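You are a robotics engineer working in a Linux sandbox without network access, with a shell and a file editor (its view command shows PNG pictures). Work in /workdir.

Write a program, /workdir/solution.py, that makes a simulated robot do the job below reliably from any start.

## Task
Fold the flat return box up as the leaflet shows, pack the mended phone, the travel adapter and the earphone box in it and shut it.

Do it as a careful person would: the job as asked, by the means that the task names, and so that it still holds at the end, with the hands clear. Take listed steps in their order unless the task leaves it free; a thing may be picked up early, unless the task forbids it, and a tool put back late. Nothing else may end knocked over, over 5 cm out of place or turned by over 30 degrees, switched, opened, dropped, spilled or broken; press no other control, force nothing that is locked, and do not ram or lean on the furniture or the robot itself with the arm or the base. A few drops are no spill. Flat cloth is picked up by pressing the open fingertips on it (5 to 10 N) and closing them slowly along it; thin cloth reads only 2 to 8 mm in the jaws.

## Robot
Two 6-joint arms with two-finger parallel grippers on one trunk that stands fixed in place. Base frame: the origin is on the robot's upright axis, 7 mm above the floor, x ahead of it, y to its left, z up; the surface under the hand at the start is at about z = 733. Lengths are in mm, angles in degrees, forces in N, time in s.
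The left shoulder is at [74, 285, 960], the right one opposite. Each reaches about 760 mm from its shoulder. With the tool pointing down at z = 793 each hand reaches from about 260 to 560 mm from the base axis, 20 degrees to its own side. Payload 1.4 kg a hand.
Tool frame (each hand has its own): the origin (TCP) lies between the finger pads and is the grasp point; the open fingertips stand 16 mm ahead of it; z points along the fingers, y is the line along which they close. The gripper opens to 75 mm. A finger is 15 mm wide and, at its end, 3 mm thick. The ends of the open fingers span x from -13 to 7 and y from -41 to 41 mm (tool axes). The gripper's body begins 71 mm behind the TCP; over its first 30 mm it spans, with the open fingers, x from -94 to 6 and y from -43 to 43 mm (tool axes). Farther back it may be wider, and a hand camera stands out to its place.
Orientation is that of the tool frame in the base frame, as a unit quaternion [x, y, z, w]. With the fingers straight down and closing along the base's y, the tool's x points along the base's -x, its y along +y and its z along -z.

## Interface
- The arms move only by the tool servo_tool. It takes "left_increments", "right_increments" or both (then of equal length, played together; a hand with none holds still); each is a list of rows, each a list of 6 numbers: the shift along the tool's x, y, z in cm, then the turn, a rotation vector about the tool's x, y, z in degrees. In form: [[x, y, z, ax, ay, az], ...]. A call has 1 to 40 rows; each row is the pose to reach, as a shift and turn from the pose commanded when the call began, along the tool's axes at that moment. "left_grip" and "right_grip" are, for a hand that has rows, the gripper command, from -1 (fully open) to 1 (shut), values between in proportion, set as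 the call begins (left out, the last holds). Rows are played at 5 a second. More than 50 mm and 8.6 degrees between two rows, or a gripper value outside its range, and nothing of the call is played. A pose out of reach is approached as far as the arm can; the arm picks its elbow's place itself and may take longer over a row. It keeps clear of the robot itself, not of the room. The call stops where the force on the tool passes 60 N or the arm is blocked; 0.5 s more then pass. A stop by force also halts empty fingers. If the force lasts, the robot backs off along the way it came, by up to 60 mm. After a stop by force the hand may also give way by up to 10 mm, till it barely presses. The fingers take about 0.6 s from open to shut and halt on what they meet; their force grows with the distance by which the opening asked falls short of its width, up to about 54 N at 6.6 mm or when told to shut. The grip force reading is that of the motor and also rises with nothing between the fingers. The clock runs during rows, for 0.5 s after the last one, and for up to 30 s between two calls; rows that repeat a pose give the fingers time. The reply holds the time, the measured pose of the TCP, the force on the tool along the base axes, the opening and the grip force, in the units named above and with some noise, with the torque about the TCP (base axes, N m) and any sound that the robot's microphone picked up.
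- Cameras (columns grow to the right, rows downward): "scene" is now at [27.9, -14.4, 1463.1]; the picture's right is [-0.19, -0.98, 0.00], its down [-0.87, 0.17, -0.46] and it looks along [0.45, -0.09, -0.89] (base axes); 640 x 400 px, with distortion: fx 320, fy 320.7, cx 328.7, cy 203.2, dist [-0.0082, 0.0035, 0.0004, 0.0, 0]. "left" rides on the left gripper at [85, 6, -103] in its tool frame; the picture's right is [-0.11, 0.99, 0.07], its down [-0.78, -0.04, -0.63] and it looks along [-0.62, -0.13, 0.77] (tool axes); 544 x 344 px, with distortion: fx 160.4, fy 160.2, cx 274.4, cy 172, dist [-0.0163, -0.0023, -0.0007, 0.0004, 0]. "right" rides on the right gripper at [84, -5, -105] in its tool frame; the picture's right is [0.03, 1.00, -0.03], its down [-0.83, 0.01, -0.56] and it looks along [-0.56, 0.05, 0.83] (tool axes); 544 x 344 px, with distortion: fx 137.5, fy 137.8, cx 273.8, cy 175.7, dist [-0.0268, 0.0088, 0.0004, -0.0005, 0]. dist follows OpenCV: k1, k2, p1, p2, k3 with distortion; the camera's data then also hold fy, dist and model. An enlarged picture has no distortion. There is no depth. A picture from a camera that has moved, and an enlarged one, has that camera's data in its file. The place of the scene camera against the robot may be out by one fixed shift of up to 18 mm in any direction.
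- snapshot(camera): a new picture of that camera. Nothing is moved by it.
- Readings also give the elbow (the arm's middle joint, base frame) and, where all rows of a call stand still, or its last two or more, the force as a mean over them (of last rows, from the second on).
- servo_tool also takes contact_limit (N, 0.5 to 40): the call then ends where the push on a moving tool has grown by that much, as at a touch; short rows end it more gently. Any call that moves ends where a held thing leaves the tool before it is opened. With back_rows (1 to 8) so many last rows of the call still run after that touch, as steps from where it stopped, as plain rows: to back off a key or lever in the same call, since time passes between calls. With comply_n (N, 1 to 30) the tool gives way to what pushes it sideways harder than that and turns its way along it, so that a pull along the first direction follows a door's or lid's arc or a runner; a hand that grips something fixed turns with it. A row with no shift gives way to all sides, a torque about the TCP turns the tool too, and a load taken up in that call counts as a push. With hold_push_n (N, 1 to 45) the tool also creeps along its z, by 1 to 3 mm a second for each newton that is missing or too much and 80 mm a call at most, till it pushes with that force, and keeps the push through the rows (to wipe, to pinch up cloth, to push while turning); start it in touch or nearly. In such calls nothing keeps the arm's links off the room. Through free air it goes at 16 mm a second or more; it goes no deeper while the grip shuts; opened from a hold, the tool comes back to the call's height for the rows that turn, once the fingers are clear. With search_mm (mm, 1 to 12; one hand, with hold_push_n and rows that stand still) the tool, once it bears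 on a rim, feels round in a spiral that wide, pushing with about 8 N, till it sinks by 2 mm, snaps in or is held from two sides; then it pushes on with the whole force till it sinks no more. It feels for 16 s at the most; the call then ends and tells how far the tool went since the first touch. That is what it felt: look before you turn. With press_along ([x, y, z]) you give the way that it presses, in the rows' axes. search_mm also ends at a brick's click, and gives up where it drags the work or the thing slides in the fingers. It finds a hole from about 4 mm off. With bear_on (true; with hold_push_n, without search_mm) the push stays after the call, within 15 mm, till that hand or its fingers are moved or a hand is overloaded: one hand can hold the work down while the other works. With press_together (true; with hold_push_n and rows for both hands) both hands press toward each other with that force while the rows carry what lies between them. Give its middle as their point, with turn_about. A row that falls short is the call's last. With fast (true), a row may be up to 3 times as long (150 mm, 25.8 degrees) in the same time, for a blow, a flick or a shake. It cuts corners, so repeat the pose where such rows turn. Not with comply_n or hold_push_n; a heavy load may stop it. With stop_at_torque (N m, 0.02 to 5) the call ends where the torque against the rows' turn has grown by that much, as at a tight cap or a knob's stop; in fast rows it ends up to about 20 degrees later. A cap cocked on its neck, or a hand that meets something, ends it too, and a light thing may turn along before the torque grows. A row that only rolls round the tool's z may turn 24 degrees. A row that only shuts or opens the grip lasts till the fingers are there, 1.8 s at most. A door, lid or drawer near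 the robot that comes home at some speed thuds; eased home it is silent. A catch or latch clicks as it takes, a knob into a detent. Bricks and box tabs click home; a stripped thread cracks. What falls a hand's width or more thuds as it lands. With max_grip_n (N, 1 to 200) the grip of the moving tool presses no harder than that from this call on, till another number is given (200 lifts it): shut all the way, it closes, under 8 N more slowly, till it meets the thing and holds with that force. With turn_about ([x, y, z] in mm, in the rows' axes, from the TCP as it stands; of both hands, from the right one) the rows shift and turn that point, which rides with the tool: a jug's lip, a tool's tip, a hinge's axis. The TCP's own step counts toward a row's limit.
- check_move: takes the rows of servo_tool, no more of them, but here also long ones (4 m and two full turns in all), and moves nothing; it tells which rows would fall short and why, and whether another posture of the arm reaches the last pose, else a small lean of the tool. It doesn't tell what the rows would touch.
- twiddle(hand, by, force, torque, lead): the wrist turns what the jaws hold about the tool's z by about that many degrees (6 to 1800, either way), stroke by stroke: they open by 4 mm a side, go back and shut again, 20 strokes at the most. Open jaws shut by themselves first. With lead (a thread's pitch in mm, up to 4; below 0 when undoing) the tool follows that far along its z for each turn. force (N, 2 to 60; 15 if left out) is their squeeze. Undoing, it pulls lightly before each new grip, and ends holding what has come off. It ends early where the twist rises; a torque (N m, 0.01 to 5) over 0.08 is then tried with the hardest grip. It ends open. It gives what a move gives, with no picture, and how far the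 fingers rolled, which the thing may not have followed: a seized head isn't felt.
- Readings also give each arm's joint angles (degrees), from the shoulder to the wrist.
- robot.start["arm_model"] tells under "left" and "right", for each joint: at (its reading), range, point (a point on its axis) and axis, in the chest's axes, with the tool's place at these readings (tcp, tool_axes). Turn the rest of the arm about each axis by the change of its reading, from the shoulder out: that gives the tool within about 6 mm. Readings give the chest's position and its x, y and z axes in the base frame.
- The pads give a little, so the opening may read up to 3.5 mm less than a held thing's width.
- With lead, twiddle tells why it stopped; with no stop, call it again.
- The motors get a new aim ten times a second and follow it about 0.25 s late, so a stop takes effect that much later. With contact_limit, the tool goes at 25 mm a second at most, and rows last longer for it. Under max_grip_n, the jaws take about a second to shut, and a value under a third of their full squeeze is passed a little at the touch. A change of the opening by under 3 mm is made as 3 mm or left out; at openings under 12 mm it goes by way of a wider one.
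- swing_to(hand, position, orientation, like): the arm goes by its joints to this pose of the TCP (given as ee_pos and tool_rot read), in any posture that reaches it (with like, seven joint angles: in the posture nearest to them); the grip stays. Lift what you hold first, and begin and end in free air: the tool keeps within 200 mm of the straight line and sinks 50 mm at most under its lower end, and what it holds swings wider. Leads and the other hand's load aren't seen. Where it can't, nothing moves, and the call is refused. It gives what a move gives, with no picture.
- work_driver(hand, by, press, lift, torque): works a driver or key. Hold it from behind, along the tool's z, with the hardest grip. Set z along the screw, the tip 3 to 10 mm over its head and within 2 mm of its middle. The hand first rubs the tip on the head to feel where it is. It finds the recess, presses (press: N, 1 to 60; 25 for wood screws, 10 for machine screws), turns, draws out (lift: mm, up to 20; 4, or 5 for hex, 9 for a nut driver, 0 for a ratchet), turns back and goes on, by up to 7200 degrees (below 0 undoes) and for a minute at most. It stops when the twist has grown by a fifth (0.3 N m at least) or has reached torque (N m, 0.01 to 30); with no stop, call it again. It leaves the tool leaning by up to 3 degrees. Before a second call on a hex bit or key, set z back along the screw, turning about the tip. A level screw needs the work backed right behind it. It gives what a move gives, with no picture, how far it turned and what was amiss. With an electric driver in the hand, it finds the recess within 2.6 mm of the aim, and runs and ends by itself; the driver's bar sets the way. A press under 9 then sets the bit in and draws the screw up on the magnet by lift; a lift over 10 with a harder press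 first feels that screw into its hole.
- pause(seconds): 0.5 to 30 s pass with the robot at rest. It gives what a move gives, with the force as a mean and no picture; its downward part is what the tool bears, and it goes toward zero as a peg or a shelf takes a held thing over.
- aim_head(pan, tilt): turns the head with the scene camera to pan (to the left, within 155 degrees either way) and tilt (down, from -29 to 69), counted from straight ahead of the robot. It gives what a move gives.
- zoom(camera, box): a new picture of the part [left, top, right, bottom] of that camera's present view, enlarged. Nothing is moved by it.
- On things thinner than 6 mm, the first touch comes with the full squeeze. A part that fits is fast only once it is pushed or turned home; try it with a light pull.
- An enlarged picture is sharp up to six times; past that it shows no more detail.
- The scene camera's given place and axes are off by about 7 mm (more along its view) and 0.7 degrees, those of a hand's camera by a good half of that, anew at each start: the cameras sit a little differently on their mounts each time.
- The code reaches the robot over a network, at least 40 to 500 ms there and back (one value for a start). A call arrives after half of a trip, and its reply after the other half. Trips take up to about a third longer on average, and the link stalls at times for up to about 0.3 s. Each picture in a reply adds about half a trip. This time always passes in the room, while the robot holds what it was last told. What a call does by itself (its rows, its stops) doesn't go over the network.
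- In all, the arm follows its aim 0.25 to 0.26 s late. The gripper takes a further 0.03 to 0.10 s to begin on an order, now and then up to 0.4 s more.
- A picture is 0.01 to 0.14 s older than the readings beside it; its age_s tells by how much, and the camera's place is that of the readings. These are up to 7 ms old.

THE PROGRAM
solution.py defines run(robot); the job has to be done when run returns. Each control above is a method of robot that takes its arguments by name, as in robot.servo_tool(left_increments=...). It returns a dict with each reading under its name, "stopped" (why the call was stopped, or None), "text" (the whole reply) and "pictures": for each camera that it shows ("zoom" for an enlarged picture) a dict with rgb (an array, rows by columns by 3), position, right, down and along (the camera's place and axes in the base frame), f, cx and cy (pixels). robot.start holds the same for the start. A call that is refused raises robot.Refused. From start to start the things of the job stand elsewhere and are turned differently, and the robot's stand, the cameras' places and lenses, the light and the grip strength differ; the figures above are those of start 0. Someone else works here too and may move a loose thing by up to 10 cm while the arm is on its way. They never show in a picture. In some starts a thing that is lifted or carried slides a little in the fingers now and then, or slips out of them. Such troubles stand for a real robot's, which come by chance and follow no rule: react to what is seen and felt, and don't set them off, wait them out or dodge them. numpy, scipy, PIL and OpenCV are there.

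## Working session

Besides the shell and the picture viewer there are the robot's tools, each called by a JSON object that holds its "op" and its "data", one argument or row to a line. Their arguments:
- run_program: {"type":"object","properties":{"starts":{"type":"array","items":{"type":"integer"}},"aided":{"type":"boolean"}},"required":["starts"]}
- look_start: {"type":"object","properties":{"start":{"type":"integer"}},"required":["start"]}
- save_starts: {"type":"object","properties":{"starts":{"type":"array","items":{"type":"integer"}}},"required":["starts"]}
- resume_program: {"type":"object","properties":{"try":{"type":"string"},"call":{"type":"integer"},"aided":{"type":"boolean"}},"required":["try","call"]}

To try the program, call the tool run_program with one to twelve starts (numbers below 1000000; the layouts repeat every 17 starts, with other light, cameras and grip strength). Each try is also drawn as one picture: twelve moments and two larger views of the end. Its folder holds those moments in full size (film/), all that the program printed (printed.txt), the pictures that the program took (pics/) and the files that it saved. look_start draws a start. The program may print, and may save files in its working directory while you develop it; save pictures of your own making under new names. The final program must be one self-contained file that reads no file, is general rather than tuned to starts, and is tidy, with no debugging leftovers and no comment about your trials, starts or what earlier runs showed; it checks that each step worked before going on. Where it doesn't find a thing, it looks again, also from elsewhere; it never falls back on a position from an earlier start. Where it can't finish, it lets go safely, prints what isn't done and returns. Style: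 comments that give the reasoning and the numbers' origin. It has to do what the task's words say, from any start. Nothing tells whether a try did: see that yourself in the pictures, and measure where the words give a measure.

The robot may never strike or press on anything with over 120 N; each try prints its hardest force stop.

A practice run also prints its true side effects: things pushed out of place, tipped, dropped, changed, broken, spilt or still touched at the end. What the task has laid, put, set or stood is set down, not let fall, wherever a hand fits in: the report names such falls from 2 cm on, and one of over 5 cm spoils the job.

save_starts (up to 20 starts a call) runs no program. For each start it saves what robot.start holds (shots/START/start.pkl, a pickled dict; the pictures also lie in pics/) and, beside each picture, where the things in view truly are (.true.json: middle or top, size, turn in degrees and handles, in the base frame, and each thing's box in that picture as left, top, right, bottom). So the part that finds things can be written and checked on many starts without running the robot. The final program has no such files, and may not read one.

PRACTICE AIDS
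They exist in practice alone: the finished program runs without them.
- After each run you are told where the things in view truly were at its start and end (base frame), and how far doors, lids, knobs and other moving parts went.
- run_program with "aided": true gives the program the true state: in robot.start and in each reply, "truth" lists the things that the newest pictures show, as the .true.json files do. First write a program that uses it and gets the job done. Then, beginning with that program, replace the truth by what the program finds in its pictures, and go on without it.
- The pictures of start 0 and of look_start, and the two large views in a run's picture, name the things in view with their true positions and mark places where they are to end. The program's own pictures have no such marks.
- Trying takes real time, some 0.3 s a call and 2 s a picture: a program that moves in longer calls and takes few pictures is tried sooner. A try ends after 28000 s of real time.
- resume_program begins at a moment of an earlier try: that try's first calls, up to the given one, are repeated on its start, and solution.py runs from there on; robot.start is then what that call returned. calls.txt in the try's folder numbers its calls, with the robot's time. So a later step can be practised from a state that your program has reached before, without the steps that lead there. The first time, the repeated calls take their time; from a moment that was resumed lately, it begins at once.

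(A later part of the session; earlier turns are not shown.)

```bash
cd /workdir && cat src/job.py | tail -c +29001
```

```text
rue
        try:
            self.carry(arm, item, flat_pose(*slot, CARD, arm.sign * 90) @ tip_at(attitude(0, np.clip(pitch, 12, 22)), (along, 0, GRASP_HEIGHT)))
        finally:
            self.put_down(arm)
        self.park(arm)
        self.look()
        return self.packed(item)[0]

    def put_down(self, arm):
        """Lower what the hand holds until something bears it, open a little and draw the fingers out."""
        self.rig.carrying = False
        self.rig.take(self.robot.pause(seconds=0.5))
        if arm.width > 10:
            self.rig.move({arm: shifted(arm.goal, (GRASP_HEIGHT - 3 - self.tip(arm)[2]) * EZ)}, speed=35, dwell=1)
        self.say("down", arm)  # DEV
        self.rig.move({arm: arm.stay()}, grip={arm: arm.width + 7}, dwell=4, max_grip_n=200)
        self.let_up(arm, (0, 0, 80 - self.tip(arm)[2]))
        self.say("out", arm)  # DEV

    def steps(self):
        """In the leaflet's order."""
        left, right = self.rig.arms
        ears = [(f"folding the {arm.name} {end} ear in", self.ear_in, arm, end) for arm in (right, left) for end in ("front", "back")]
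        return [("laying the flat box square", self.square_up),
                ("folding the left side up", self.side_up, left),
                ("folding the right side up", self.side_up, right),
                *ears,
                ("rolling the front wall over", self.front_up),
                ("folding the back wall up", self.back_up),
                ("folding the left wing in", self.wing_in, left),
                ("folding the right wing in", self.wing_in, right),
                ("standing the box on its floor", self.stand_tray),
                ("folding the flap in", self.flap_in),
                ("packing the phone", self.pack, PHONE, (38, 8)),
                ("packing the travel adapter", self.pack, ADAPTER, (-19, 36)),
                ("packing the earphone box", self.pack, EARPHONES, (-19, -42)),
                ("shutting the lid", self.shut)]

    def persist(self, step, *details):
        """Try a step until a look confirms it. Returns what went wrong last, or None."""
        self.working = {}
        for self.attempt in range(6):
            try:
                if step(*details):
                    return None
                trouble = "it did not hold"
            except (Failed, self.robot.Refused) as error:
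                trouble = str(error)
                self.trouble()  # DEV
                with suppress(Failed, self.robot.Refused):
                    self.back_off()
                    self.park(*self.rig.arms)
                    self.check()
            self.robot.note("AGAIN", step.__name__, trouble)  # DEV
            if self.attempt + 1 >= TRIES: break  # DEV
        return trouble

    def shove(self, to, down):
        """Move the blank between two fingertips at its side edges: from above, they may grip it less than the table does.

        They bear on the table with down (N): sticky ones follow best without, slippery ones may need it to keep the edges.
        """
        rig, arms = self.rig, self.rig.arms

        def beside(arm, x, y=155, z=0):
            return self.at(attitude(180, 0, 3, arm.sign), (x, arm.sign * y, z))

        def merit(x):
            return min(min(30, self.table.room(beside(arm, x)[:3, 3])) * self.can_reach(arm, beside(arm, x)) for arm in arms) - abs(x) / 20
        x, before = max(range(-80, 81, 20), key=merit), self.box
        self.travel({arm: beside(arm, x, z=40) for arm in arms}, height=40)
        self.look()
        if self.is_at(before, 8, 8, 4):
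            rig.move({arm: beside(arm, x, z=-6) for arm in arms}, speed=45, dwell=1)
            squeeze = {arm: self.along((0, -9.0 * arm.sign, 0)) for arm in arms}
            rig.move({arm: [arm.stay(), beside(arm, x, 143, self.tip(arm)[2])] for arm in arms},
                     push={arm: [-5 * EZ, squeeze[arm] - 3.5 * EZ] for arm in arms}, speed=25, dwell=1)
            self.say("squeeze", arms[0]); self.say("squeeze", arms[1])  # DEV
            motion = [blend(self.box, to, s) @ inv(self.box) for s in np.linspace(0.1, 1, 10)]
            rig.move({arm: [m @ arm.goal for m in motion] for arm in arms},
                     push={arm: [m[:3, :3] @ squeeze[arm] - down * EZ for m in motion] for arm in arms}, speed=45, dwell=1)
            self.box = to
            rig.insist(arms, dict.fromkeys(arms, NO_PUSH), (1, 1, 0))
            self.say("shoved", arms[0]); self.say("shoved", arms[1])  # DEV
            rig.move({arm: [shifted(arm.stay(), self.along((0, y * arm.sign, z))) for y, z in ((0, 0), (8, 8), (12, 45))] for arm in arms},
                     push=dict.fromkeys(arms, NO_PUSH), speed=60)
            self.look()

    def fold_up(self, arm, steps, seconds, x=0.0, crease=HALF_Y, width=WALL, pitch=0):
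        """With the fingertips behind a side or wing, press it far over for a while, since it springs half way back."""
        s = arm.sign

        def place(angle, radius=0.65):
            axes = attitude(180, pitch, np.clip(65 - 0.3 * angle, 20, 35), s)
            return self.at(axes, self.on_side(arm, angle, radius * width, 3, x, crease))
        forces = [self.along(rot(EX, s * a) @ (0, -s * inward, turning)) for a, _, inward, turning in steps]
        self.rig.move({arm: [place(a, r) for a, r, _, _ in steps]}, push={arm: forces}, speed=45)
        self.say("up", arm)  # DEV
        self.rig.take(self.robot.pause(seconds=seconds))
        self.say("folded", arm)  # DEV
        if self.tip(arm)[2] < 5:
            raise Failed("the finger has slipped off the card")
        self.rig.move({arm: [place(120), place(85), place(50, 0.8), place(35, 1.35)]}, push={arm: NO_PUSH}, speed=70)
        self.say("free", arm)  # DEV

    def astride(self, arm, back, lid, reach, lean, width=72.0):
        """The pose with the open jaws over the flap's crease and the far fingertip so far past it, outside the lid."""
        s = arm.sign
        crease = apply(panel_poses({"back": back, "lid": lid})["lid"], (253.5, s * 14, CARD / 2))
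        touch = crease + rot(-EY, max(back + lid, 90 - lean)) @ (-reach, 0, -CARD / 2)
        return self.at(rot(EY, lean) @ attitude(90, 0, np.interp(back + lid, (100, 135), (31, 41)), s), touch, (6, s * width / 2, 16))

    def on_front(self, arm, x, z, width, lean):
        """The pose with the jaws across the front wall, and the fingertip on the box's inner side at x, z."""
        return self.at(rot(EY, lean) @ attitude(90, 0, 25, arm.sign), (x, arm.sign * 55, z), (0, arm.sign * width / 2, 16))

    def click_home(self, arm, presser):
        """The jaws squeeze the double wall, which brings the tabs over their slots, and the other hand presses on its top."""
        rig, axes = self.rig, attitude(180, 0, 22, presser.sign)
        for turn, force in enumerate((34, 38, 42)):
            # Leaning outward, the inner finger lifts the tabs over the floor. The closed wall is 9.7 mm thick.
            for _ in range(5):
                rig.move({arm: [self.on_front(arm, -63, 16, 9, lean) for lean in (3, 3, -5, -5, -5, 1 + turn, 1 + turn)]},
                         push={arm: self.along((1, 0, -2))}, grip={arm: 0}, dwell=1, max_grip_n=200)
                self.say("squeeze", arm)  # DEV
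                if arm.width < 9.7:
                    break
            if arm.width > 11:
                raise Failed("the front wall does not close")
            if not turn:
                self.release()
                x = self.tip(arm)[0] + 4          # the box has followed the jaws; the pressing finger gives way to the front
                self.travel({presser: self.at(axes, (x, presser.sign * 50, 68))}, height=80)
                rig.move({presser: self.at(axes, (x, presser.sign * 50, 52))}, speed=35)
            rig.move({presser: presser.goal}, push={presser: -force * EZ}, dwell=1)
            self.say("press", presser)  # DEV
            # Sticky pads hold the inner wall up until they open.
            rig.move({arm: arm.stay()}, push={arm: NO_PUSH}, grip={arm: 16}, dwell=4)
            self.say("loose", arm)  # DEV
            if "click" in rig.heard:
                break
            rig.move({presser: presser.goal}, push={presser: -8 * EZ}, dwell=1)
        self.let_up(presser, (0, 0, 25))
        self.say("pressed", presser)  # DEV

    def raise_wing(self, arm):
        """One hand tips the tray back, so that the lid hovers. The other takes the wing in its jaws and bends it up."""
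        rig, s, helper, rock = self.rig, arm.sign, self.rig.other(arm), self.angles["rock"]
        name = arm.name + " wing"

        def hook(angle, away=0.0):
            rim = apply(panel_poses({"rock": angle})["floor"], (-63, -s * 30, 51))
            return self.at(attitude(95, 0, 28, -s), rim + (9 + away, 0, -18))

        def jaws(hover, angle, away=0.0):
            grasp = tip_at(rot(EX, -s * 90) @ attitude(180, -12), (200, s * 104, CARD / 2))
            return shifted(self.box @ panel_poses({"back": hover, name: angle})[name] @ grasp, self.along((0, s * away, 0)))
        self.release()
        # Slippery jaws would squeeze the card out if it lay more than 38 degrees askew in them.
        self.travel({helper: hook(rock, 20), arm: jaws(4.5, 34, 32)}, height=110, grip={helper: 0, arm: 36})
        rig.move({helper: [hook(rock), hook(max(rock - 12, 29))]}, speed=30, dwell=1)          # it would topple at 26 degrees
        self.say("tipped", helper)  # DEV
        rig.settle(arm, 2.5)
        rig.move({arm: jaws(4.5, 34)}, speed=30, dwell=1)
        self.say("under", arm)  # DEV
        rig.move({helper: hook(rock, 20)}, speed=60)
        rig.move({arm: arm.goal}, grip={arm: 0}, dwell=5)
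        self.say("pinch", arm)  # DEV
        self.park(helper)
        rig.move({arm: [jaws(0, angle) for angle in (50, 70, 90, 105)]}, push={arm: -2 * EZ}, dwell=4)
        self.say("bent", arm)  # DEV
        rig.move({arm: jaws(0, 60)}, push={arm: NO_PUSH})
        rig.move({arm: arm.goal}, grip={arm: 24}, dwell=3)
        self.let_up(arm, (0, s * 30, 45))

    def carry(self, arm, item, target):
        """Take an item to just over its target (box frame): low, in case it slips out, and round the raised lid."""
        def go(stage):
            if abs(arm.width - item.size[1]) > 9:
                raise Failed(f"the {item.name} is not in the fingers")
            self.travel({arm: stage}, height=apply(stage, TIP)[2] - self.box[2, 3])
            self.say("carry", arm)  # DEV
        go(shifted(arm.goal, 35 * EZ))
        x, y, _ = self.tip(arm)
        if x > 40 and max(x, abs(y)) > HALF_Y:
            wide = np.sign(y) * max(abs(y), 195)
            go(shifted(arm.goal, self.along((0, wide - y, 10))))
            go(self.box @ shifted(target, (-10, wide - apply(target, TIP)[1], 55)))
        before = self.box
        go(shifted(before @ target, 65 * EZ))
        self.look()
        if self.is_at(before, 6, 6, 3):          # the look without the hand in the way was the better one
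            self.box = before
        go(shifted(self.box @ target, 65 * EZ))
        self.rig.settle(arm)
        self.rig.move({arm: shifted(self.box @ target, 10 * EZ)}, speed=50, dwell=1)
        self.rig.settle(arm, 2.5)
        self.say("low", arm)  # DEV
```

```bash
cd /workdir && cat src/worker.py src/dev.py
```

```text
# ---------------------------------------------------------------- looking, and moves that all steps use
HOLD = 36.0          # N on the card: with a friction of 0.45 on the table it withstands the prying finger
NO_PUSH = np.zeros(3)
# Poses for pictures of the blank, spread like those of the folding: fingertip (mm from the box), heading, leans.
SURVEY_POSES = [((-20, 20, 90), 180, 0, 0), ((-30, 110, 70), 180, 0, 35), ((-70, 60, 70), 120, -25, 10), ((20, 30, 70), 240, 10, 10),
                ((-40, -50, 70), 160, -10, 20), ((60, 100, 80), 210, 5, -5), ((-80, 20, 60), 170, -18, 0), ((110, 30, 70), 100, -10, 30)]


def attitude(heading, lean_x=0.0, lean_y=0.0, sign=1):
    """Tool axes with the camera side toward heading and the hand leaning toward +x, +y; sign -1 mirrors in y."""
    return rotv(np.radians([-sign * lean_y, lean_x, 0])) @ rot(EZ, sign * (heading - 180)) @ DOWN


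def tip_at(axes, point, tip=TIP):
    """The tool pose that puts its point tip at a point."""
    return pose(axes, np.asarray(point, float) - axes @ np.asarray(tip, float))


class Worker:
    """Knows where the box is and how far each crease is folded."""

    def __init__(self, robot):
        self.robot, self.rig = robot, Rig(robot)
        self.box = flat_pose(430, -50, 740, 0)       # the middle of the search
        self.angles = dict.fromkeys(FOLDS + ["rock"], 0.0)
        self.scene_error = np.eye(4)
        self.palettes = {}
        self.working = {}                            # the folds that the present step may change, with their ranges
        self.overview = self.table = self.held = None

    def scene(self):
        self.overview = View(self.robot.snapshot(camera="scene")["pictures"]["scene"])
        self.overview.pose = self.overview.given @ self.scene_error
        self.palettes["scene"] = palette(self.overview, self.box[2, 3])
        return Sight(self.overview, *self.palettes["scene"])

    def zoom(self, points, margin):
        """An enlarged scene picture of these points and so many mm around them."""
        pixels = self.overview.project(np.reshape(points, (-1, 1, 3)) + margin * np.r_[np.eye(3), -np.eye(3)]).reshape(-1, 2)
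        size = self.overview.size
        corners = np.r_[np.clip(pixels.min(0), 0, size - 40), np.clip(pixels.max(0), 40, size)]
        view = View(self.robot.zoom(camera="scene", box=[int(c) for c in corners])["pictures"]["zoom"])
        view.pose = view.given @ self.scene_error
        return Sight(view, *self.palettes["scene"], self.table.lookalikes(view) if self.table else 0)

    def hand_sight(self, arm):
        return Sight(self.rig.hand_view(arm), *self.palettes[arm.name])

    def corners(self, angles):
        return np.vstack([apply(self.box @ t, CORNERS[name]) for name, t in panel_poses(angles).items()])

    def rise(self, name):
        """How high a panel reaches over the table."""
        return apply(panel_poses(self.angles)[name], CORNERS[name])[:, 2].max()

    def look(self, arm=None, folds=None):
        """Find the box anew, and the folds given as name: (least, expected, most).

        From above a fold hardly shows, so the camera of a free hand beside it helps. If the model doesn't fit, the box
        may have been moved, or else another fold has changed.
        """
        folds = folds or {}
        guess = {**self.angles, **{name: f[1] for name, f in folds.items()}}
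        asked = {name: f[::2] for name, f in folds.items()}
        # Once the inner wall is latched, the tray's folds can't change.
        others = [{name: (-50 if "ear" in name else 0, 125) for name in group}
                  for group in LID_GROUPS + TRAY_GROUPS * (self.angles["inner"] != 90) if any(self.angles[name] for name in group)]
        close = [self.hand_sight(arm)] if arm else []
        for shift, turn, free in [(20, 8, asked), (140, 50, asked)] + [(140, 50, {**other, **asked}) for other in others]:
            scene = self.zoom(self.corners(guess), shift + 10)
            _, box, angles = fit_box([scene] + close, self.box, guess, free, shift, turn)
            self.saw(scene, close, box, angles, {n: (f[0], guess[n], f[1]) for n, f in free.items()}, guess)  # DEV
            if scene.misfit(box, angles) < 0.12:
                self.box, self.angles = box, angles
                return angles
        raise Failed("the box does not look as it should")

    def check(self, arm=None, expected=None):
        """Look what has become of the folds that are being worked on."""
        guess = {**self.angles, **(expected or {})}
        return self.look(arm, {name: (least, guess[name], most) for name, (least, most) in self.working.items()})

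    def find_blank(self):
        """Find the flat blank. Its known size and level lie also correct the scene camera and give the table's height."""
        self.park(*self.rig.arms)
        for pan, tilt in ((-4, 61), (20, 58), (-28, 58)):
            self.rig.take(self.robot.aim_head(pan=pan, tilt=tilt))
            sight = self.scene()
            fits = [fit_box([sight], flat_pose(430, 8 * pan, self.box[2, 3], yaw), {}, {}, 220, 55) for yaw in (0, 90, 180, 270)]
            self.box = max(fits, key=lambda fit: fit[0])[1]
            if sight.misfit(self.box, {}) > 0.25:
                continue
            view = self.zoom(self.corners({}), 25).view
            found = locate_camera(view, inv(self.box) @ view.pose)
            if found:
                seen = view.given @ inv(found[0])
                self.box = flat_pose(*seen[:3, 3], yaw_of(seen))
                self.scene_error = inv(view.given) @ self.box @ found[0]
                sight.view.pose = sight.view.given @ self.scene_error
                self.table = Table(sight, self.box)
                self.zero()  # DEV
                return
        raise Failed("the flat box is not to be seen")

    def calibrate(self, poses):
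        """Learn each arm's reading errors from its camera's pictures of the flat blank."""
        before = self.box
        for arm in self.rig.arms:
            arm.sightings, misses = [], []
            for point, *turn in poses:
                target = tip_at(attitude(*turn, arm.sign), self.box[:3, 3] + np.multiply(point, (1, arm.sign, 1)))
                if not self.can_reach(arm, target):
                    continue
                self.rig.move({arm: target}, speed=160, dwell=2, free=True)
                view = self.rig.hand_view(arm)
                camera = inv(self.box) @ view.pose
                found = locate_camera(view, aim_at_blank(view, camera) if len(arm.sightings) < 3 else camera)
                if found:
                    self.palettes.setdefault(arm.name, palette(view, self.box[2, 3]))
                    arm.sightings.append((view.q, self.box @ found[0], found[1]))
                    misses = arm.calibrate()
            self.robot.note(arm.name, np.array(misses), arm.errors[:9])  # DEV
            self.park(arm)
            if np.sum(np.less(misses, 3)) < len(poses) / 2:          # in standard deviations
                raise Failed(f"the {arm.name} hand's pictures of the flat box don't agree")
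        self.look()
        if gap(before, self.box)[0] > 4:
            raise Failed("the flat box moved while it was measured")

    @property
    def facing(self):
        """1 if the lid points away from the robot, -1 if the box lies the other way round."""
        return 1 if self.box[0, 0] >= 0 else -1

    @property
    def frame(self):
        """The box frame, turned half round if need be: the two sides are alike either way."""
        return self.box @ np.diag([self.facing, self.facing, 1, 1])

    def side_of(self, arm):
        return "left side" if arm.sign == self.facing else "right side"

    def at(self, axes, point, tip=TIP):
        """Like tip_at, with axes and point in the box frame."""
        return self.frame @ tip_at(axes, point, tip)

    def along(self, vector):
        return self.frame[:3, :3] @ np.asarray(vector, float)

    def tip(self, arm):
        return apply(inv(self.frame) @ arm.now, TIP)

    @staticmethod
    def can_reach(arm, target):
        """Within the joints' ranges, and with camera and wrist off the shoulder plate (x under 145, z about 885)."""
        parts = apply(target, [(90, 0, -122), (-44, 0, -165)])
        clear = np.hypot(np.maximum(parts[:, 0] - 145, 0), parts[:, 2] - 885) > (50, 85)
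        return clear.all() and arm.margin(arm.reach(target, arm.q_goal)) > 5

    def is_at(self, place, within_x, within_y, within_yaw):
        off = inv(place) @ self.box
        return abs(off[0, 3]) < within_x and abs(off[1, 3]) < within_y and abs(yaw_of(off)) < within_yaw

    @staticmethod
    def on_side(arm, angle, radius, outside=3.0, x=0.0, crease=HALF_Y):
        """A point of a side or wing on the arm's side of the box, folded up by an angle."""
        return (x, arm.sign * crease, CARD / 2) + rot(EX, arm.sign * angle) @ (0, arm.sign * radius, -outside)

    def raised(self, tool, height):
        return shifted(tool, EZ * max(0.0, self.box[2, 3] + height - apply(tool, TIP)[2]))

    def travel(self, targets, height=90.0, grip=None):
        """Up, across with the fingertips at least so high over the table, and down to the targets."""
        paths = {arm: [self.raised(arm.goal, height), self.raised(target, height), target] for arm, target in targets.items()}
        for arm, path in paths.items():
            if gap(*path[:2])[1] > 130:          # the short way round might lead past the wrist's stop
                path.insert(1, pose(attitude(160, -5, 10, arm.sign), (path[0][:3, 3] + path[1][:3, 3]) / 2))
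        self.rig.move(paths, speed=160, push=dict.fromkeys(targets, NO_PUSH),
                      grip=dict.fromkeys(targets, grip) if np.isscalar(grip) else grip, dwell=1)

    def park(self, *arms):
        """Out of the scene camera's view of the table, by a way that keeps each hand off its own upper arm."""
        parked = {arm: pose(attitude(195, sign=arm.sign), (250, arm.sign * 375, 930)) for arm in arms}
        paths = {}
        for arm, target in parked.items():
            if gap(arm.goal, target)[0] > 30:
                up = self.raised(arm.goal, 120)
                paths[arm] = [up, shifted(blend(up, target, 0.4), max(0.0, 340 - up[0, 3]) * EX), target]
        self.rig.move(paths, speed=180, push=dict.fromkeys(arms, NO_PUSH))
        # Only out here can the jaws shut without catching anything.
        self.rig.move({arm: arm.goal for arm in arms if arm.width > 3}, grip=dict.fromkeys(arms, 0), dwell=3)
        self.say("park")  # DEV

    def let_up(self, arm, by=(0, 0, 30)):
        """Take the push off where the hand is, then move away."""
        if self.held and self.held[0] is arm:
            self.held = None
        here = arm.stay()
        self.rig.move({arm: [here, shifted(here, self.along(by))]}, push={arm: NO_PUSH}, speed=70)
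        if arm.adrift:
            self.rig.anchor(arm)

    def release(self):
        if self.held:
            self.let_up(self.held[0], (0, 0, 50))

    def back_off(self):
        """After trouble: both hands let go and draw back upward, the higher one first."""
        rig, arms = self.rig, sorted(self.rig.arms, key=lambda arm: -self.tip(arm)[2])
        # A raised lid follows the hand that holds it, and comes to lie over a hand behind the tray.
        at_lid = [arm for arm in arms if self.angles["back"] > 25 and abs(self.tip(arm)[1]) < 100]
        on_lid = [arm for arm in at_lid if self.tip(arm)[2] > 40]
        with suppress(Failed):
            rig.move({arm: arm.stay() for arm in arms}, push=dict.fromkeys(arms, NO_PUSH),
                     grip={arm: OPEN if arm in on_lid else arm.width + 20 for arm in arms}, dwell=4, max_grip_n=200)
        for aside, arm in product((0, 30, 60), arms):          # aside, if the trunk or the other hand is in the way
            x, y, z = self.tip(arm)
            lack = (235 if arm in on_lid else 125) - z
            with suppress(Failed):
                if arm in at_lid and x > HALF_X and z < 40:
                    self.let_up(arm, (15, 160 * arm.sign - y, 10))
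                if lack > 15 or arm.adrift:
                    self.let_up(arm, (aside * (arm.now[0, 3] < 330), aside * arm.sign, np.clip(lack, 0, 35 if aside == 30 else 200)))

    def hold(self, arm, x, y, *turn):
        """Pin the card down with shut fingertips, the hand leaning out of the other's way."""
        if self.held != (arm, x, y):
            self.release()
            other, place = self.rig.other(arm), self.at(attitude(*turn, arm.sign), (x, arm.sign * y, 0))
            self.travel({arm: shifted(place, 30 * EZ),
                         other: self.at(attitude(180, 0, 15, other.sign), (max(x - 60, -20), other.sign * 170, 90))}, grip=0)
            self.rig.move({arm: place}, speed=45)
            self.rig.move({arm: arm.now}, push={arm: HOLD * self.along((0, -0.2 * arm.sign, -1))}, dwell=1)
            self.held = (arm, x, y)
            self.say("hold", arm)  # DEV
            self.look()
            if np.linalg.norm(self.tip(arm) - (x, arm.sign * y, 0)) > 22:
                raise Failed("the finger does not pin the card where it should")

    def bring(self, x, borne):
        """Carry the box by a raised side to the place for the next step, unless it is there."""
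        for _ in range(4):
            # A box that lies the wrong way round takes two turns: the wrist rolls 130 degrees.
            to = self.table.station(x, borne, 0 if self.facing > 0 else -50)
            if self.is_at(to, 12, 25, 6):
                return
            arm = self.rig.left if -90 < yaw_of(self.box) < -15 else self.rig.right
            angle = self.angles[self.side_of(arm)]
            lean, forward = (-12, -40) if self.angles["back"] + self.angles["lid"] > 60 else (0, 0)          # off a steep lid
            grasp = self.at(attitude(180, lean, 90 - angle, arm.sign), self.on_side(arm, angle, 29, 0, forward))
            self.release()
            self.park(self.rig.other(arm))
            self.travel({arm: shifted(grasp, 35 * EZ)}, grip=40)
            self.rig.move({arm: grasp}, speed=60, dwell=1)
            self.rig.move({arm: grasp}, grip={arm: 0}, dwell=5, max_grip_n=20)
            self.say("pinch", arm)  # DEV
            # It turns about the middle of the whole sheet, and then high enough to pass over the items.
            middle, held = pose(p=(58, 0, 0)), inv(self.box) @ arm.now
            lift = (38 if gap(self.box, to)[1] > 20 else 6) * EZ
            path = [shifted(blend(self.box @ middle, to @ middle, s) @ inv(middle) @ held, lift) for s in np.linspace(0, 1, 7)]
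            self.box = to
            self.rig.move({arm: path + [to @ held]}, speed=70, dwell=1)
            self.say("brought", arm)  # DEV
            self.rig.move({arm: arm.goal}, grip={arm: 30}, dwell=3, max_grip_n=200)
            self.park(arm)
            self.look(None, {name: (0, self.angles[name], 100) for name in FOLDS if "side" in name})


import pickle, time, traceback, base64, zlib, io, sys
DRY=FINE=SPOIL=False; TRIES=3; LAST=99
class Rec:
    """dev only: records calls"""
    def __init__(s, robot):
        s.r=robot; s.start=robot.start; s.Refused=robot.Refused; s.log=[]; s.truth={}; s.upd(robot.start); s.txt=[]; s.n=0; s.looks=[]; s.said=''
    def upd(s,r):
        s.seen=set()
        for t in r.get('truth') or []:
            n=t['name'].replace('flat return box ','').replace('flat return box','box'); s.truth[n]=t; s.seen.add(n)
    def __getattr__(s,n):
        f=getattr(s.r,n)
        def g(**k):
            s.n+=1; r=f(**k); s.log.append((n,k,{k:v for k,v in r.items() if k!='pictures'},s.n)); s.upd(r); return r
        return g
    def note(s,*a):
        s.txt.append('%d '%s.n+' '.join(str(np.round(x,1).tolist()).replace(' ','') if isinstance(x,(np.ndarray,float)) else str(x) for x in a))
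    def save(s):
        pickle.dump(s.log,open('log.pkl','wb')); pickle.dump(s.looks,open('looks.pkl','wb')); open('notes.txt','w').write('\n'.join(s.txt)+'\n')
TN={'front':'front wall','top':'wall top','inner':'inner wall','back':'back wall','flap':'lid flap','left wing':'left lid wing','right wing':'right lid wing','phone':'mended phone'}
I=lambda v:','.join('%d'%round(x) for x in v)
ab=lambda n:''.join(w[0] for w in n.split()) if ' ' in n else n
def boxT(J,raw=False):
    b=J.robot.truth['box']; R=rot(EZ,b['yaw']+90); t=np.radians(b['tilt']); T=pose(R,np.array(b['centre'])-R@[71.5*(1-np.cos(t)),0,1.5+71.5*np.sin(t)])
    return T if raw else J.W@T
def trueA(J):
    T=J.robot.truth; A={n:T[TN.get(n,n)]['now'] for n in FOLDS if TN.get(n,n) in T}; A['rock']=T['box']['tilt']; A['back']=A.get('back',0)-A['rock']; return A
def _zero(J):
    if 'box' in J.robot.truth: J.W=J.box@inv(boxT(J,1)); J.robot.note('blank',I(J.box[:3,3]),int(yaw_of(J.box)),'off',I(J.box[:3,3]-boxT(J,1)[:3,3]))
def _say(J,tag,a=None):
    G=J.rig; x=[]
    if hasattr(J,'W'):
        d=inv(J.box)@boxT(J); A=trueA(J); old=J.__dict__.setdefault('_old',{}); ch={n:v for n,v in A.items() if abs(v-old.get(n,0))>2}; old.update(ch)
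        off=np.r_[d[:2,3],yaw_of(d)]; x=['%s=%.0f'%(ab(n),v) for n,v in ch.items()]+(['BOX '+I(off)] if abs(off).max()>2.5 else [])
        for it in(PHONE,ADAPTER,EARPHONES):
            t=J.robot.truth.get(TN.get(it.name,it.name))
            if t:
                if np.abs(np.subtract(t['centre'],old.setdefault(it.name,t['centre']))).max()>1: x.append('%s@%s y%d t%d'%(ab(it.name),I(apply(inv(boxT(J,1)),t['centre'])),t['yaw']-yaw_of(boxT(J,1)),t['tilt'])); old[it.name]=t['centre']
    J.robot.note(' '+tag,*([a.name[0],I(J.tip(a)),'F',I(J.box[:3,:3].T@a.force)]+['w%.0f'%a.width]*int(a.width>1) if a else []),*x,G.heard[J.__dict__.get('_h',0):]); J._h=len(G.heard)
def _saw(J,scene,close,box,angles,folds,guess):
    R=J.robot; aided=hasattr(J,'W'); A=trueA(J) if aided else {}; d=inv(boxT(J) if aided else J.box)@box
    R.looks.append(dict(n=R.n,views=[(s.view.given,s.view.pose) for s in [scene]+close],pal=dict(J.palettes),box0=J.box,guess=guess,folds=folds,box=box,angles=angles,T=boxT(J) if aided else None,A=A))
    bad=aided and (max(abs(d[0,3]),abs(d[1,3]),2*abs(yaw_of(d)))>3 or any(abs(angles[n]-A.get(n,0))>9 for n in folds))
    R.note('LOOK!' if bad else ' look','%.2f'%scene.misfit(box,angles),I([*d[:2,3],yaw_of(d)]),*['%s %.0f'%(ab(n),angles[n])+('/%.0f'%A[n] if n in A else '') for n in folds])
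def _spotted(J,tag,item,match,place):
    t=J.robot.truth.get(TN.get(item.name,item.name))
    J.robot.note(' '+tag,ab(item.name),'%.2f'%match,I([*apply(inv(place)@J.W,t['centre'])[:2],(yaw_of(place)-t['yaw']+90)%180-90]) if t else I([*(inv(J.box)@place)[:2,3],yaw_of(inv(J.box)@place)]))
def _trouble(J):
    J.robot.note('AT',*[f.name+':%d'%f.lineno for f in traceback.extract_tb(sys.exc_info()[2])[1:]])
Worker.say=_say; Worker.saw=_saw; Worker.zero=_zero; Worker.spotted=_spotted; Worker.trouble=_trouble
def freeze(J,i):
    class P(pickle.Pickler):
        def persistent_id(s,o):
            if o is J.robot: return 'robot'
            if isinstance(o,type) and globals().get(o.__name__) is o and o.__name__!='Rotation': return o.__name__
            if isinstance(o,np.ndarray) and o.size>200000: return 'none'
    f=io.BytesIO(); P(f).dump((J,i,J.robot.n,J.robot.truth)); open('ck_%02d_%d.txt'%(i,J.robot.n),'w').write('\nSTATE=%r\n'%base64.b64encode(zlib.compress(f.getvalue())))
def thaw(robot,state):
    class U(pickle.Unpickler):
        def persistent_load(s,n): return robot if n=='robot' else globals().get(n)
    J,i,robot.n,T=U(io.BytesIO(zlib.decompress(base64.b64decode(state)))).load(); robot.truth={**T,**robot.truth}; J.table.__dict__.setdefault('brown',np.uint8(J.table.taken&(PLAN[...,0]>680))); return J,i
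def main(robot):
    J,first=thaw(robot,STATE) if 'STATE' in globals() else (Job(robot),0)
    for i,(what,*step) in list(enumerate(J.steps()))[first:]:
        if i>first: freeze(J,i)
        if i>LAST: break
        robot.note(' #',i,step[0].__name__,I([*J.box[:2,3],yaw_of(J.box)]))
        if J.persist(*step): robot.note('GAVE UP',i,what); break
    else: robot.note('DONE')
    J.release(); J.park(*J.rig.arms); J.zoom(J.box[:3,3]+(30,0,30),180); J.say('end')
def run(robot):
    R=Rec(robot)
    try: main(R)
    except Exception:
        e=sys.exc_info(); R.note('EXC %r '%e[1]+' '.join(f.name+':%d'%f.lineno for f in traceback.extract_tb(e[2])))
    R.save()
```

```bash
cd /workdir && cat src/arm.py src/model.py src/table.py
```

```text
# ---------------------------------------------------------------- arms
DOWN = np.diag([-1.0, 1.0, -1.0])            # fingers straight down, closing along y
TIP = np.array([0.0, 0.0, 16.0])             # the fingertips in the tool frame
OPEN = 75.0
# The joints act as springs (N m per radian): a lead of J^T F / stiffness gives the force F within a fifth.
STIFFNESS = np.array([80, 80, 80, 10, 10, 10.0])
# Degrees by which a joint trails its aim through friction; first guess, refined from each free move.
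FRICTION = np.array([0.3, 1.15, 0.9, 0.7, 0.55, 0.55])
# Expected size of the reading's errors: joint zeros (degrees), place of the arm's foot (mm), camera mount
# (mm, degrees) and sag (degrees per N m).
ERROR_SIZE = np.r_[[1, 1, 1, 4, 3, 3], [20] * 3, [3] * 3, [0.4] * 3, [0.01, 0.15, 0.15, 0.7, 1, 0.1]]
ERROR_MEAN = np.r_[np.zeros(15), [0, 0.06, 0.05, 0.5, 0.9, 0]]


class Failed(Exception):
    """A step that could not be done."""


class Arm:
    """One arm: maps true poses to the motors' readings, and keeps track of what it was told."""

    adrift = False       # after a stop the commanded pose is known only to some millimetres

    def __init__(self, name, start):
        self.name = name
        self.sign = 1 if name == "left" else -1
        self.kin = Kinematics(start["arm_model"][name], np.array(start["chest position"]))
        self.errors = ERROR_MEAN.copy()
        self.sightings = []
        self.read(start)
        self.mount = inv(self.reading) @ View(start["pictures"][name]).given
        self.commanded = self.reading
        self.q_goal = self.q.copy()
        self.slide = np.zeros(6)             # -1..1: the way each joint last moved
        self.push = np.zeros(3)              # force that the fingertips are asked to exert
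        self.trim = np.zeros(6)
        self.lag_sums = np.tile(np.diag([3.0, 6.0]), (6, 1, 1)), np.c_[3.0 * FRICTION, np.zeros(6)]

    def read(self, reply):
        self.reading = pose(Rotation.from_quat(reply[self.name + "_tool_rot"]).as_matrix(), reply[self.name + "_ee_pos"])
        q = np.array(reply[self.name + "_joint angles"], float)[REAL]
        # The angles are rounded to 0.1 degrees; the position reading is finer.
        t, j = self.kin.jacobian(q)
        j = np.radians(j[:3])
        self.q = q + j.T @ np.linalg.solve(j @ j.T + 3 * np.eye(3), self.reading[:3, 3] - t[:3, 3])
        self.force = np.array(reply[self.name + "_force"], float)
        self.width = float(reply[self.name + "_width"])

    def gravity(self, q):
        """Rough torque of the arm's own weight on each joint (N m); only its shape matters."""
        t, p, a = self.kin.chain(q)
        centres = np.array([p[0], (p[1] + p[2]) / 2, (p[2] + p[3]) / 2, p[4], p[5], apply(t, (-44, 0, -95))])
        mass = np.array([0, 1.5, 1.0, 0.45, 0.4, 0.6])
        moment = np.cumsum((centres * mass[:, None])[::-1], 0)[::-1] - p * np.cumsum(mass[::-1])[::-1, None]
        return 0.00981 * (moment[:, 0] * a[:, 1] - moment[:, 1] * a[:, 0])

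    def true_pose(self, q, errors=None, load=None):
        e = self.errors if errors is None else errors
        t = self.kin.forward(q + e[:6] + e[15:] * (self.gravity(q) if load is None else load))
        t[:3, 3] += e[6:9]
        return t

    def solve(self, target, near=None):
        """Motor angles that truly put the tool at the target, or None."""
        near = self.q_goal if near is None else near
        q = self.kin.inverse(pose(target[:3, :3], target[:3, 3] - self.errors[6:9]), near + self.errors[:6])
        return None if q is None else q - self.errors[:6] - self.errors[15:] * self.gravity(q - self.errors[:6])

    def reach(self, target, near):
        """Like solve, but far out the fingers point outward as much as it takes to keep the elbow bent."""
        tip = apply(target, TIP)
        across = np.cross(tip - self.kin.point[0], EZ)
        for tilt in np.arange(0, 40, 1.5):
            q = self.solve(turn_about(across, tip, tilt) @ target, near)
            if q is not None and q[2] > 38:
                return q
        return None

    def margin(self, q):
        """Degrees to the nearest joint stop, by the reading or in truth."""
        return -90.0 if q is None else min(self.kin.margin(q), self.kin.margin(q + self.errors[:6]))

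    @property
    def now(self):
        return self.true_pose(self.q)

    @property
    def goal(self):
        return self.true_pose(self.q_goal)

    def stay(self):
        """Take the place where the arm has come to rest as its goal."""
        self.q_goal = self.q.copy()
        return self.now

    def camera(self, q):
        return self.true_pose(q) @ self.mount @ twist(self.errors[9:15])

    def lag(self):
        """Per joint: degrees lost to friction, and a constant lag."""
        return np.linalg.solve(self.lag_sums[0], self.lag_sums[1][..., None])[..., 0].T

    def friction_scale(self, q):
        """The shoulder's friction grows with its load, by about 8 percent per N m."""
        scale = np.ones(6)
        scale[1] = 1 + 0.08 * (abs(self.gravity(q)[1]) - 10)
        return scale

    def aim(self, q, push):
        """Take q as the next goal; returns the pose to command so that the arm gets there despite friction."""
        self.slide = np.clip(self.slide + (q - self.q_goal) / 0.15, -1, 1)
        self.q_goal, self.push = q, push
        t, j = self.kin.jacobian(q)
        torque = (j[:3].T @ push + j[3:].T @ np.cross(t[:3, :3] @ TIP, push)) / 1000
        friction, constant = self.lag()
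        self.q_aim = q + friction * self.friction_scale(q) * self.slide + constant + self.trim \
            + np.degrees(torque / STIFFNESS)
        self.q_aim = np.clip(self.q_aim, self.kin.range[:, 0] + 0.7, self.kin.range[:, 1] - 0.7)
        return self.kin.forward(self.q_aim)

    def learn_friction(self, moved):
        """After a move through free air, what the joints still lack is their friction."""
        x = np.c_[self.slide * self.friction_scale(self.q), np.ones(6)]
        use = moved & (np.abs(self.q - self.q_goal) < 1.2)
        self.lag_sums[0][use] += (x[:, :, None] * x[:, None, :])[use]
        self.lag_sums[1][use] += (x * (self.q_aim - self.q)[:, None])[use]

    def calibrate(self):
        """Fit the errors to all sightings (motor angles, true camera pose, its covariance)."""
        loads = [self.gravity(s[0]) for s in self.sightings]
        # The joints' play (about 0.7 mm, 0.15 degrees at the camera) adds to each picture's own uncertainty.
        play = np.diag([0.7] * 3 + [0.15] * 3) ** 2
        white = [np.linalg.inv(np.linalg.cholesky(s[2] + play)) for s in self.sightings]

        def residuals(z):
            e = ERROR_MEAN + z * ERROR_SIZE
            mount = self.mount @ twist(e[9:15])
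            d = [inv(s[1]) @ self.true_pose(s[0], e, g) @ mount for s, g in zip(self.sightings, loads)]
            return np.array([w @ np.r_[t[:3, 3], np.degrees(cv2.Rodrigues(t[:3, :3])[0].ravel())] for w, t in zip(white, d)])

        z = (self.errors - ERROR_MEAN) / ERROR_SIZE
        for turn in range(5):
            r = residuals(z)
            weight = np.repeat(1 / (1 + (r ** 2).sum(1) / (1e6 if turn < 2 else 30)), 6)
            j = np.stack([(residuals(z + 0.01 * e) - r).ravel() / 0.01 for e in np.eye(len(z))], 1)
            z = z - np.linalg.solve(j.T @ (j * weight[:, None]) + np.eye(len(z)), j.T @ (weight * r.ravel()) + z)
        self.errors = ERROR_MEAN + z * ERROR_SIZE
        return np.sqrt((residuals(z) ** 2).mean(1))


class Rig:
    """Both arms and the cameras."""

    carrying = False

    def __init__(self, robot):
        self.robot = robot
        self.left, self.right = Arm("left", robot.start), Arm("right", robot.start)
        self.arms = (self.left, self.right)
        self.heard = ""

    def other(self, arm):
        return self.right if arm is self.left else self.left

    def take(self, reply):
        for arm in self.arms:
            arm.read(reply)
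        self.heard += " ".join(line for line in reply["text"].splitlines() if "sound" in line or "hear" in line)

    def play(self, aims, grips=None, **options):
        """Send one commanded pose per row for each arm named."""
        while aims:
            count = min(40, max(len(rows) for rows in aims.values()))
            call = dict(options)
            for arm, rows in aims.items():
                rows = (rows + rows[-1:] * count)[:count]
                steps = [inv(arm.commanded) @ t for t in rows]
                call[arm.name + "_increments"] = [np.r_[t[:3, 3] / 10, np.degrees(rotvec_of(t[:3, :3]))].tolist() for t in steps]
                if grips and arm in grips:
                    call[arm.name + "_grip"] = float(np.clip(1 - 2 * grips[arm] / OPEN, -1, 1))
                if any(d > 48 or a > 8.3 for d, a in map(gap, [arm.commanded] + rows, rows)):
                    call["fast"] = True      # friction leads that change sign can lengthen a row
                arm.commanded = rows[-1]
            reply = self.robot.servo_tool(**call)
            self.take(reply)
            if not reply["stopped"] and not any("out of reach" in key for key in reply):
                aims = {arm: rows[count:] for arm, rows in aims.items() if len(rows) > count}
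                continue
            # Any stop makes both arms take their measured poses as their commands.
            self.left.adrift = self.right.adrift = True
            if "left the tool" in str(reply["stopped"]) and not self.carrying:
                # Card that only slid between the jaws counts as a lost load: go on from that row.
                row = int((re.findall(r"row (\d+)", reply["stopped"]) or [count])[0]) - 1
                rest = {arm: aims.get(arm, [])[row:] or [arm.commanded] for arm in self.arms}
                aims = {arm: [blend(arm.reading, rows[0], s) for s in (0.25, 0.5, 0.75)] + rows for arm, rows in rest.items()}
                for arm in self.arms:
                    arm.commanded = arm.reading
                continue
            self.robot.note("STOP", reply["stopped"], [reply[k] for k in reply if "out of reach" in k])  # DEV
            for arm in self.arms:
                arm.commanded, arm.q_goal, arm.push = arm.reading, arm.q.copy(), np.zeros(3)
            raise Failed(f"a move was cut short: {reply['stopped'] or 'out of reach'}")

    def move(self, paths, speed=110.0, push=None, grip=None, dwell=0, free=False, **options):
        """Move arms through true poses at so many mm/s. paths, push and grip are dicts by arm.

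        push is one force, or one for each pose of the path; it stays until another is given.
        """
        aims, moved = {}, {}
        for arm, path in paths.items():
            path = [path] if isinstance(path, np.ndarray) else list(path)
            forces = np.broadcast_to(np.asarray((push or {}).get(arm, arm.push), float), (len(path), 3))
            rows, a, fa, q = [], arm.goal, arm.push, arm.q_goal
            for b, fb in zip(path, forces):
                distance, angle = gap(a, b)
                n = max(1, int(np.ceil(max(distance / (speed / 5), angle / 5, np.linalg.norm(fb - fa) / 4) - 0.01)))
                steps = np.arange(1.0, n + 1)
                if b is path[-1] and distance / n > 12:      # the soft arm overshoots a sudden halt
                    steps = np.r_[steps[:-1], n - 0.5, n - 0.2, n - 0.06, n]
                for s in steps / n:
                    q = arm.reach(blend(a, b, s), q)
                    # On the way, a joint may wait at its stop; the roll may fall a tenth short, since it doesn't move the tips.
                    if q is None or arm.kin.margin(q * (1, 1, 1, 1, 1, 0.9)) < (0 if s == 1 else -20):
                        raise Failed(f"the {arm.name} arm cannot reach a pose")
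                    rows.append((q, fa + (fb - fa) * s))
                a, fa = b, fb
            aims[arm] = rows
        for arm, rows in aims.items():
            track = np.array([arm.q_goal] + [r[0] for r in rows])
            arm.trim = np.where(np.abs(track - track[0]).max(0) > 2, 0, arm.trim)
            last = track[-1] - track[max(0, len(track) - 4)]
            moved[arm] = (np.abs(last) > 1) & ((track[-1] - track[-2]) * np.sign(last) > 0.2)
            aims[arm] = [arm.aim(*r) for r in rows + rows[-1:] * dwell]
        self.play(aims, grip, **options)
        if free:
            for arm in aims:
                arm.learn_friction(moved[arm])

    def insist(self, arms, extra, axes=(1, 1, 1)):
        """Push up to 5 N harder along the axes until the fingertips are at their goals; extra keeps what was added."""
        for _ in range(2):
            lack = {arm: (apply(arm.goal, TIP) - apply(arm.now, TIP)) * axes for arm in arms}
            if max(map(np.linalg.norm, lack.values())) < 4:
                return
            more = {arm: np.clip(extra[arm] + 0.2 * lack[arm], -5, 5) for arm in arms}      # an arm gives 0.28 N a mm
            self.move({arm: arm.goal for arm in arms}, push={arm: arm.push + more[arm] - extra[arm] for arm in arms}, dwell=1)
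            extra.update(more)

    def settle(self, arm, within=1.5):
        """In free air: nudge the joints that rest off their goal."""
        for _ in range(3):
            if np.linalg.norm(apply(arm.now, TIP) - apply(arm.goal, TIP)) < within:
                return
            lack = arm.q_goal - arm.q
            off = np.abs(lack) > np.array([0.1, 0.1, 0.12, 0.25, 0.25, 0.5])
            same = off & (np.sign(lack) == arm.slide)
            arm.trim = np.where(same, np.clip(arm.trim + lack, -1, 1), np.where(off, 0, arm.trim))
            arm.slide = np.where(off, np.sign(lack), arm.slide)
            # A joint at rest holds half as much again as a sliding one: one row of extra lead breaks it loose.
            kick = 0.5 * FRICTION * arm.slide * off
            last = arm.aim(arm.q_goal, arm.push)
            self.play({arm: [arm.kin.forward(arm.q_aim + kick), last, last]})

    def hand_view(self, arm, box=None):
        """A picture of the hand's camera, placed by the calibrated arm."""
        if box is None:
            view = View(self.robot.snapshot(camera=arm.name)["pictures"][arm.name])
        else:
            view = View(self.robot.zoom(camera=arm.name, box=box)["pictures"]["zoom"])
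        q = arm.kin.inverse(view.given @ inv(arm.mount), arm.q)
        view.q = arm.q if q is None else q
        view.pose = arm.camera(view.q)
        return view

    def anchor(self, arm):
        """In free air: rows are relative, so restate the commanded pose by the one call that takes it whole."""
        try:
            self.take(self.robot.swing_to(hand=arm.name, position=arm.commanded[:3, 3].tolist(), like=np.insert(arm.q, 2, 0).tolist(),
                                          orientation=Rotation.from_matrix(arm.commanded[:3, :3]).as_quat().tolist()))
            arm.adrift = False
        except self.robot.Refused:
            self.robot.note("ANCHOR REFUSED")  # DEV
            pass


# ---------------------------------------------------------------- the box
# Box frame: origin on the table under the middle of the floor panel, x toward the lid, y to the left, z up.
# The die-cut (mm) was measured in enlarged pictures of the flat blank.
CARD = 3.0
HALF_X, HALF_Y, WALL = 71.5, 91.5, 49.2


def _both_halves(points):
    return points + [(x, -y) for x, y in points[::-1]]


def _panels():
    """name: (parent, a point of the crease, the axis of the fold, the flat outline counter-clockwise)."""
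    p = {"floor": (None, None, None, _both_halves([(71.5, 91.5), (-71.5, 91.5)])),
         "front": ("floor", (-71.5, 0), EY, _both_halves([(-71.5, 92.8), (-120.7, 92.8)])),
         "top": ("front", (-120.7, 0), EY, _both_halves([(-120.7, 88.6), (-127.4, 88.6)])),
         "inner": ("top", (-127.4, 0), EY, _both_halves([(-127.4, 88.6), (-174.3, 85.6), (-174.3, 67.5), (-177.3, 65.5),
                                                         (-177.3, 35), (-174.3, 33)])),
         "back": ("floor", (71.5, 0), -EY, _both_halves([(121, 91.5), (71.5, 91.5)])),
         "lid": ("back", (121, 0), -EY, _both_halves([(253.5, 87.2), (121, 87.2)])),
         "flap": ("lid", (253.5, 0), -EY, _both_halves([(293.5, 72), (253.5, 82)]))}
    for s, side in ((1, "left"), (-1, "right")):
        def half(points):
            return [(x, s * y) for x, y in points][::s]
        p[side + " side"] = ("floor", (0, s * 91.5), s * EX, half([(68.5, 91.5), (68.5, 140.6), (-68.5, 140.6), (-68.5, 91.5)]))
        p[side + " front ear"] = (side + " side", (-68.3, 0), EY,
                                  half([(-68.3, 94.7), (-68.3, 138.5), (-108.3, 138.5), (-128, 128.3), (-128, 94.7)]))
        p[side + " back ear"] = (side + " side", (68.3, 0), -EY,
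                                 half([(125.3, 94.8), (125.3, 128.4), (105.7, 138.5), (68.3, 138.5), (68.3, 94.8)]))
        p[side + " wing"] = ("lid", (0, s * 87.2), s * EX,
                             half([(247.3, 87.2), (232.5, 127.7), (172.4, 127.7), (156.6, 120), (143.7, 111.5), (135, 103.5),
                                   (129, 94.5), (127.5, 87.2)]))
    return p


PANELS = _panels()
FOLDS = [n for n in PANELS if n != "floor"]
# Folds that hang on one another.
LID_GROUPS = [("back", "lid", "flap"), ("left wing", "right wing")]
TRAY_GROUPS = [(s + " side", s + " front ear", s + " back ear") for s in ("left", "right")] + [("front", "top", "inner")]
SLOTS = [[(-67, y0), (-67, y1), (-62.3, y1), (-62.3, y0)] for y0, y1 in ((32, 68.6), (-68.6, -32))]


def panel_poses(angles):
    """Each panel's motion from its place in the flat blank, in the box frame.

    "rock" folds the back crease the other way round: the tray tips up and the back wall stays where it is.
    """
    out = {}
    for name, (parent, point, axis, _) in PANELS.items():
        if parent is None:
            out[name] = turn_about(EY, (HALF_X, 0, CARD / 2), angles.get("rock", 0.0))
        else:
            fold = turn_about(axis, (*point, CARD / 2), angles.get(name, 0.0))
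            out[name] = fold if name == "back" else out[parent] @ fold
    return out


def _cut_edges(spacing=4.0):
    """Points along the cut edges of each panel, with their outward normals."""
    out = {}
    outlines = {n: np.array(v[3], np.float32) for n, v in PANELS.items()}
    for name, outline in outlines.items():
        rows = []
        for k, loop in enumerate([outline] + ([np.array(s) for s in SLOTS] if name == "floor" else [])):
            for a, b in zip(loop, np.roll(loop, -1, 0)):
                length = np.linalg.norm(b - a)
                normal = np.array([b[1] - a[1], a[0] - b[0]]) / length
                count = int((length - 3) / spacing)
                for i in range(count):
                    p = a + (b - a) * (0.5 + (i - (count - 1) / 2) * spacing / length)
                    probe = tuple(float(v) for v in p + 0.8 * normal)
                    if k or all(cv2.pointPolygonTest(o, probe, False) < 0 for o in outlines.values()):
                        rows.append([*p, CARD / 2, *normal, 0])
        out[name] = np.array(rows).reshape(-1, 6)
    return out


CUT_EDGES = _cut_edges()
CORNERS = {name: np.array([(*p, z) for p in panel[3] for z in (0, CARD)]) for name, panel in PANELS.items()}

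# Sizes (mm) are those in the pictures and vary by some percent; the adapter's is that of its body.
# share: the part of its outline that shows its colour. squeeze: N, least for the light carton.
Item = namedtuple("Item", "name size colour share squeeze pins match")
PHONE = Item("phone", (111, 46, 17), "blue", 0.25, 22, 0, 1.5)
ADAPTER = Item("travel adapter", (51, 36, 22), "white", 0.6, 22, 21, 1.8)
EARPHONES = Item("earphone box", (64, 44, 20), "orange", 0.6, 10, 0, 1.5)


# ---------------------------------------------------------------- the table
class Table:
    """Where the table bears the box and where other things stand, from a picture with the arms out of the way."""

    def __init__(self, sight, box):
        self.z = z = box[2, 3]
        bare = cv2.morphologyEx(np.uint8(sight.from_above(cv2.erode(sight.table, disc(1)), z) > 0.5), cv2.MORPH_OPEN, disc(2))
        blank = sight.from_above(cv2.dilate(sight.box_mask(box, {}), disc(3)), z) > 0.5
        # The floor may have the table's colour, but the table's dark rim parts them. The blank may cut
        # the top in two, so all parts that reach its middle count, and the hull closes the gaps.
        parts = cv2.connectedComponents(bare, connectivity=4)[1]
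        top = np.isin(parts, parts[(bare > 0) & (np.abs(PLAN[..., 0] - 500) < 120) & (np.abs(PLAN[..., 1]) < 430)])
        self.top = cv2.fillConvexPoly(np.zeros_like(bare), cv2.convexHull(cv2.findNonZero(np.uint8(top))), 1)
        self.taken = (cv2.erode(self.top, disc(3)) > 0) & (sight.from_above(sight.table, z) < 0.3) & ~blank
        self.brown = cv2.dilate(np.uint8((sight.from_above(sight.card, z) > 0.3) & ~blank), disc(2))

    def lookalikes(self, view):
        """Where, in an enlarged picture, other things have the card's colour, as the leaflet's drawings have."""
        rows, columns = np.array([0, 0, 200, 200]), np.array([0, 300, 0, 300])
        warp = cv2.getPerspectiveTransform(np.float32([columns, rows]).T, np.float32(view.project(PLAN[rows, columns] + self.z * EZ)))
        return cv2.warpPerspective(self.brown, warp, view.rgb.shape[1::-1])

    def clash(self, yaw):
        """For each place of the box: how much the blank, with 35 mm round it for the fingers, covers other things."""
        depth = np.max([depth_in(yaw, *part) for part in ((-128, 125, 141), (-177, 268, 88), (135, 245, 128))], 0)
        return summed(self.taken, np.clip(1 + depth / 35, 0, 2) ** 3)

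    def station(self, x, borne, yaw=0):
        """The clear place nearest to x ahead, with the point so far beyond the box's middle (borne) over the table."""
        off_top = summed(1 - self.top, depth_in(0, borne - 3, borne + 3, 70) > 0)
        cost = self.clash(yaw) + 100 * off_top + ((PLAN[..., 0] - x) / 2) ** 2 + ((PLAN[..., 1] + 5) / 8) ** 2
        return flat_pose(*PLAN[np.unravel_index(cost.argmin(), cost.shape)][:2], self.z, yaw)

    def room(self, point):
        """How far a point is from other things and from the table's rim."""
        return np.linalg.norm(PLAN[self.taken | (self.top == 0)][:, :2] - point[:2], axis=1).min()

    def between_ends(self, points):
        """Whether points keep 35 mm from the table's ends, where a wall may stand."""
        return all(self.top[np.linalg.norm(PLAN[..., :2] - (np.clip(x, 400, 650), y), axis=-1) < 35].all() for x, y, _ in points)
```

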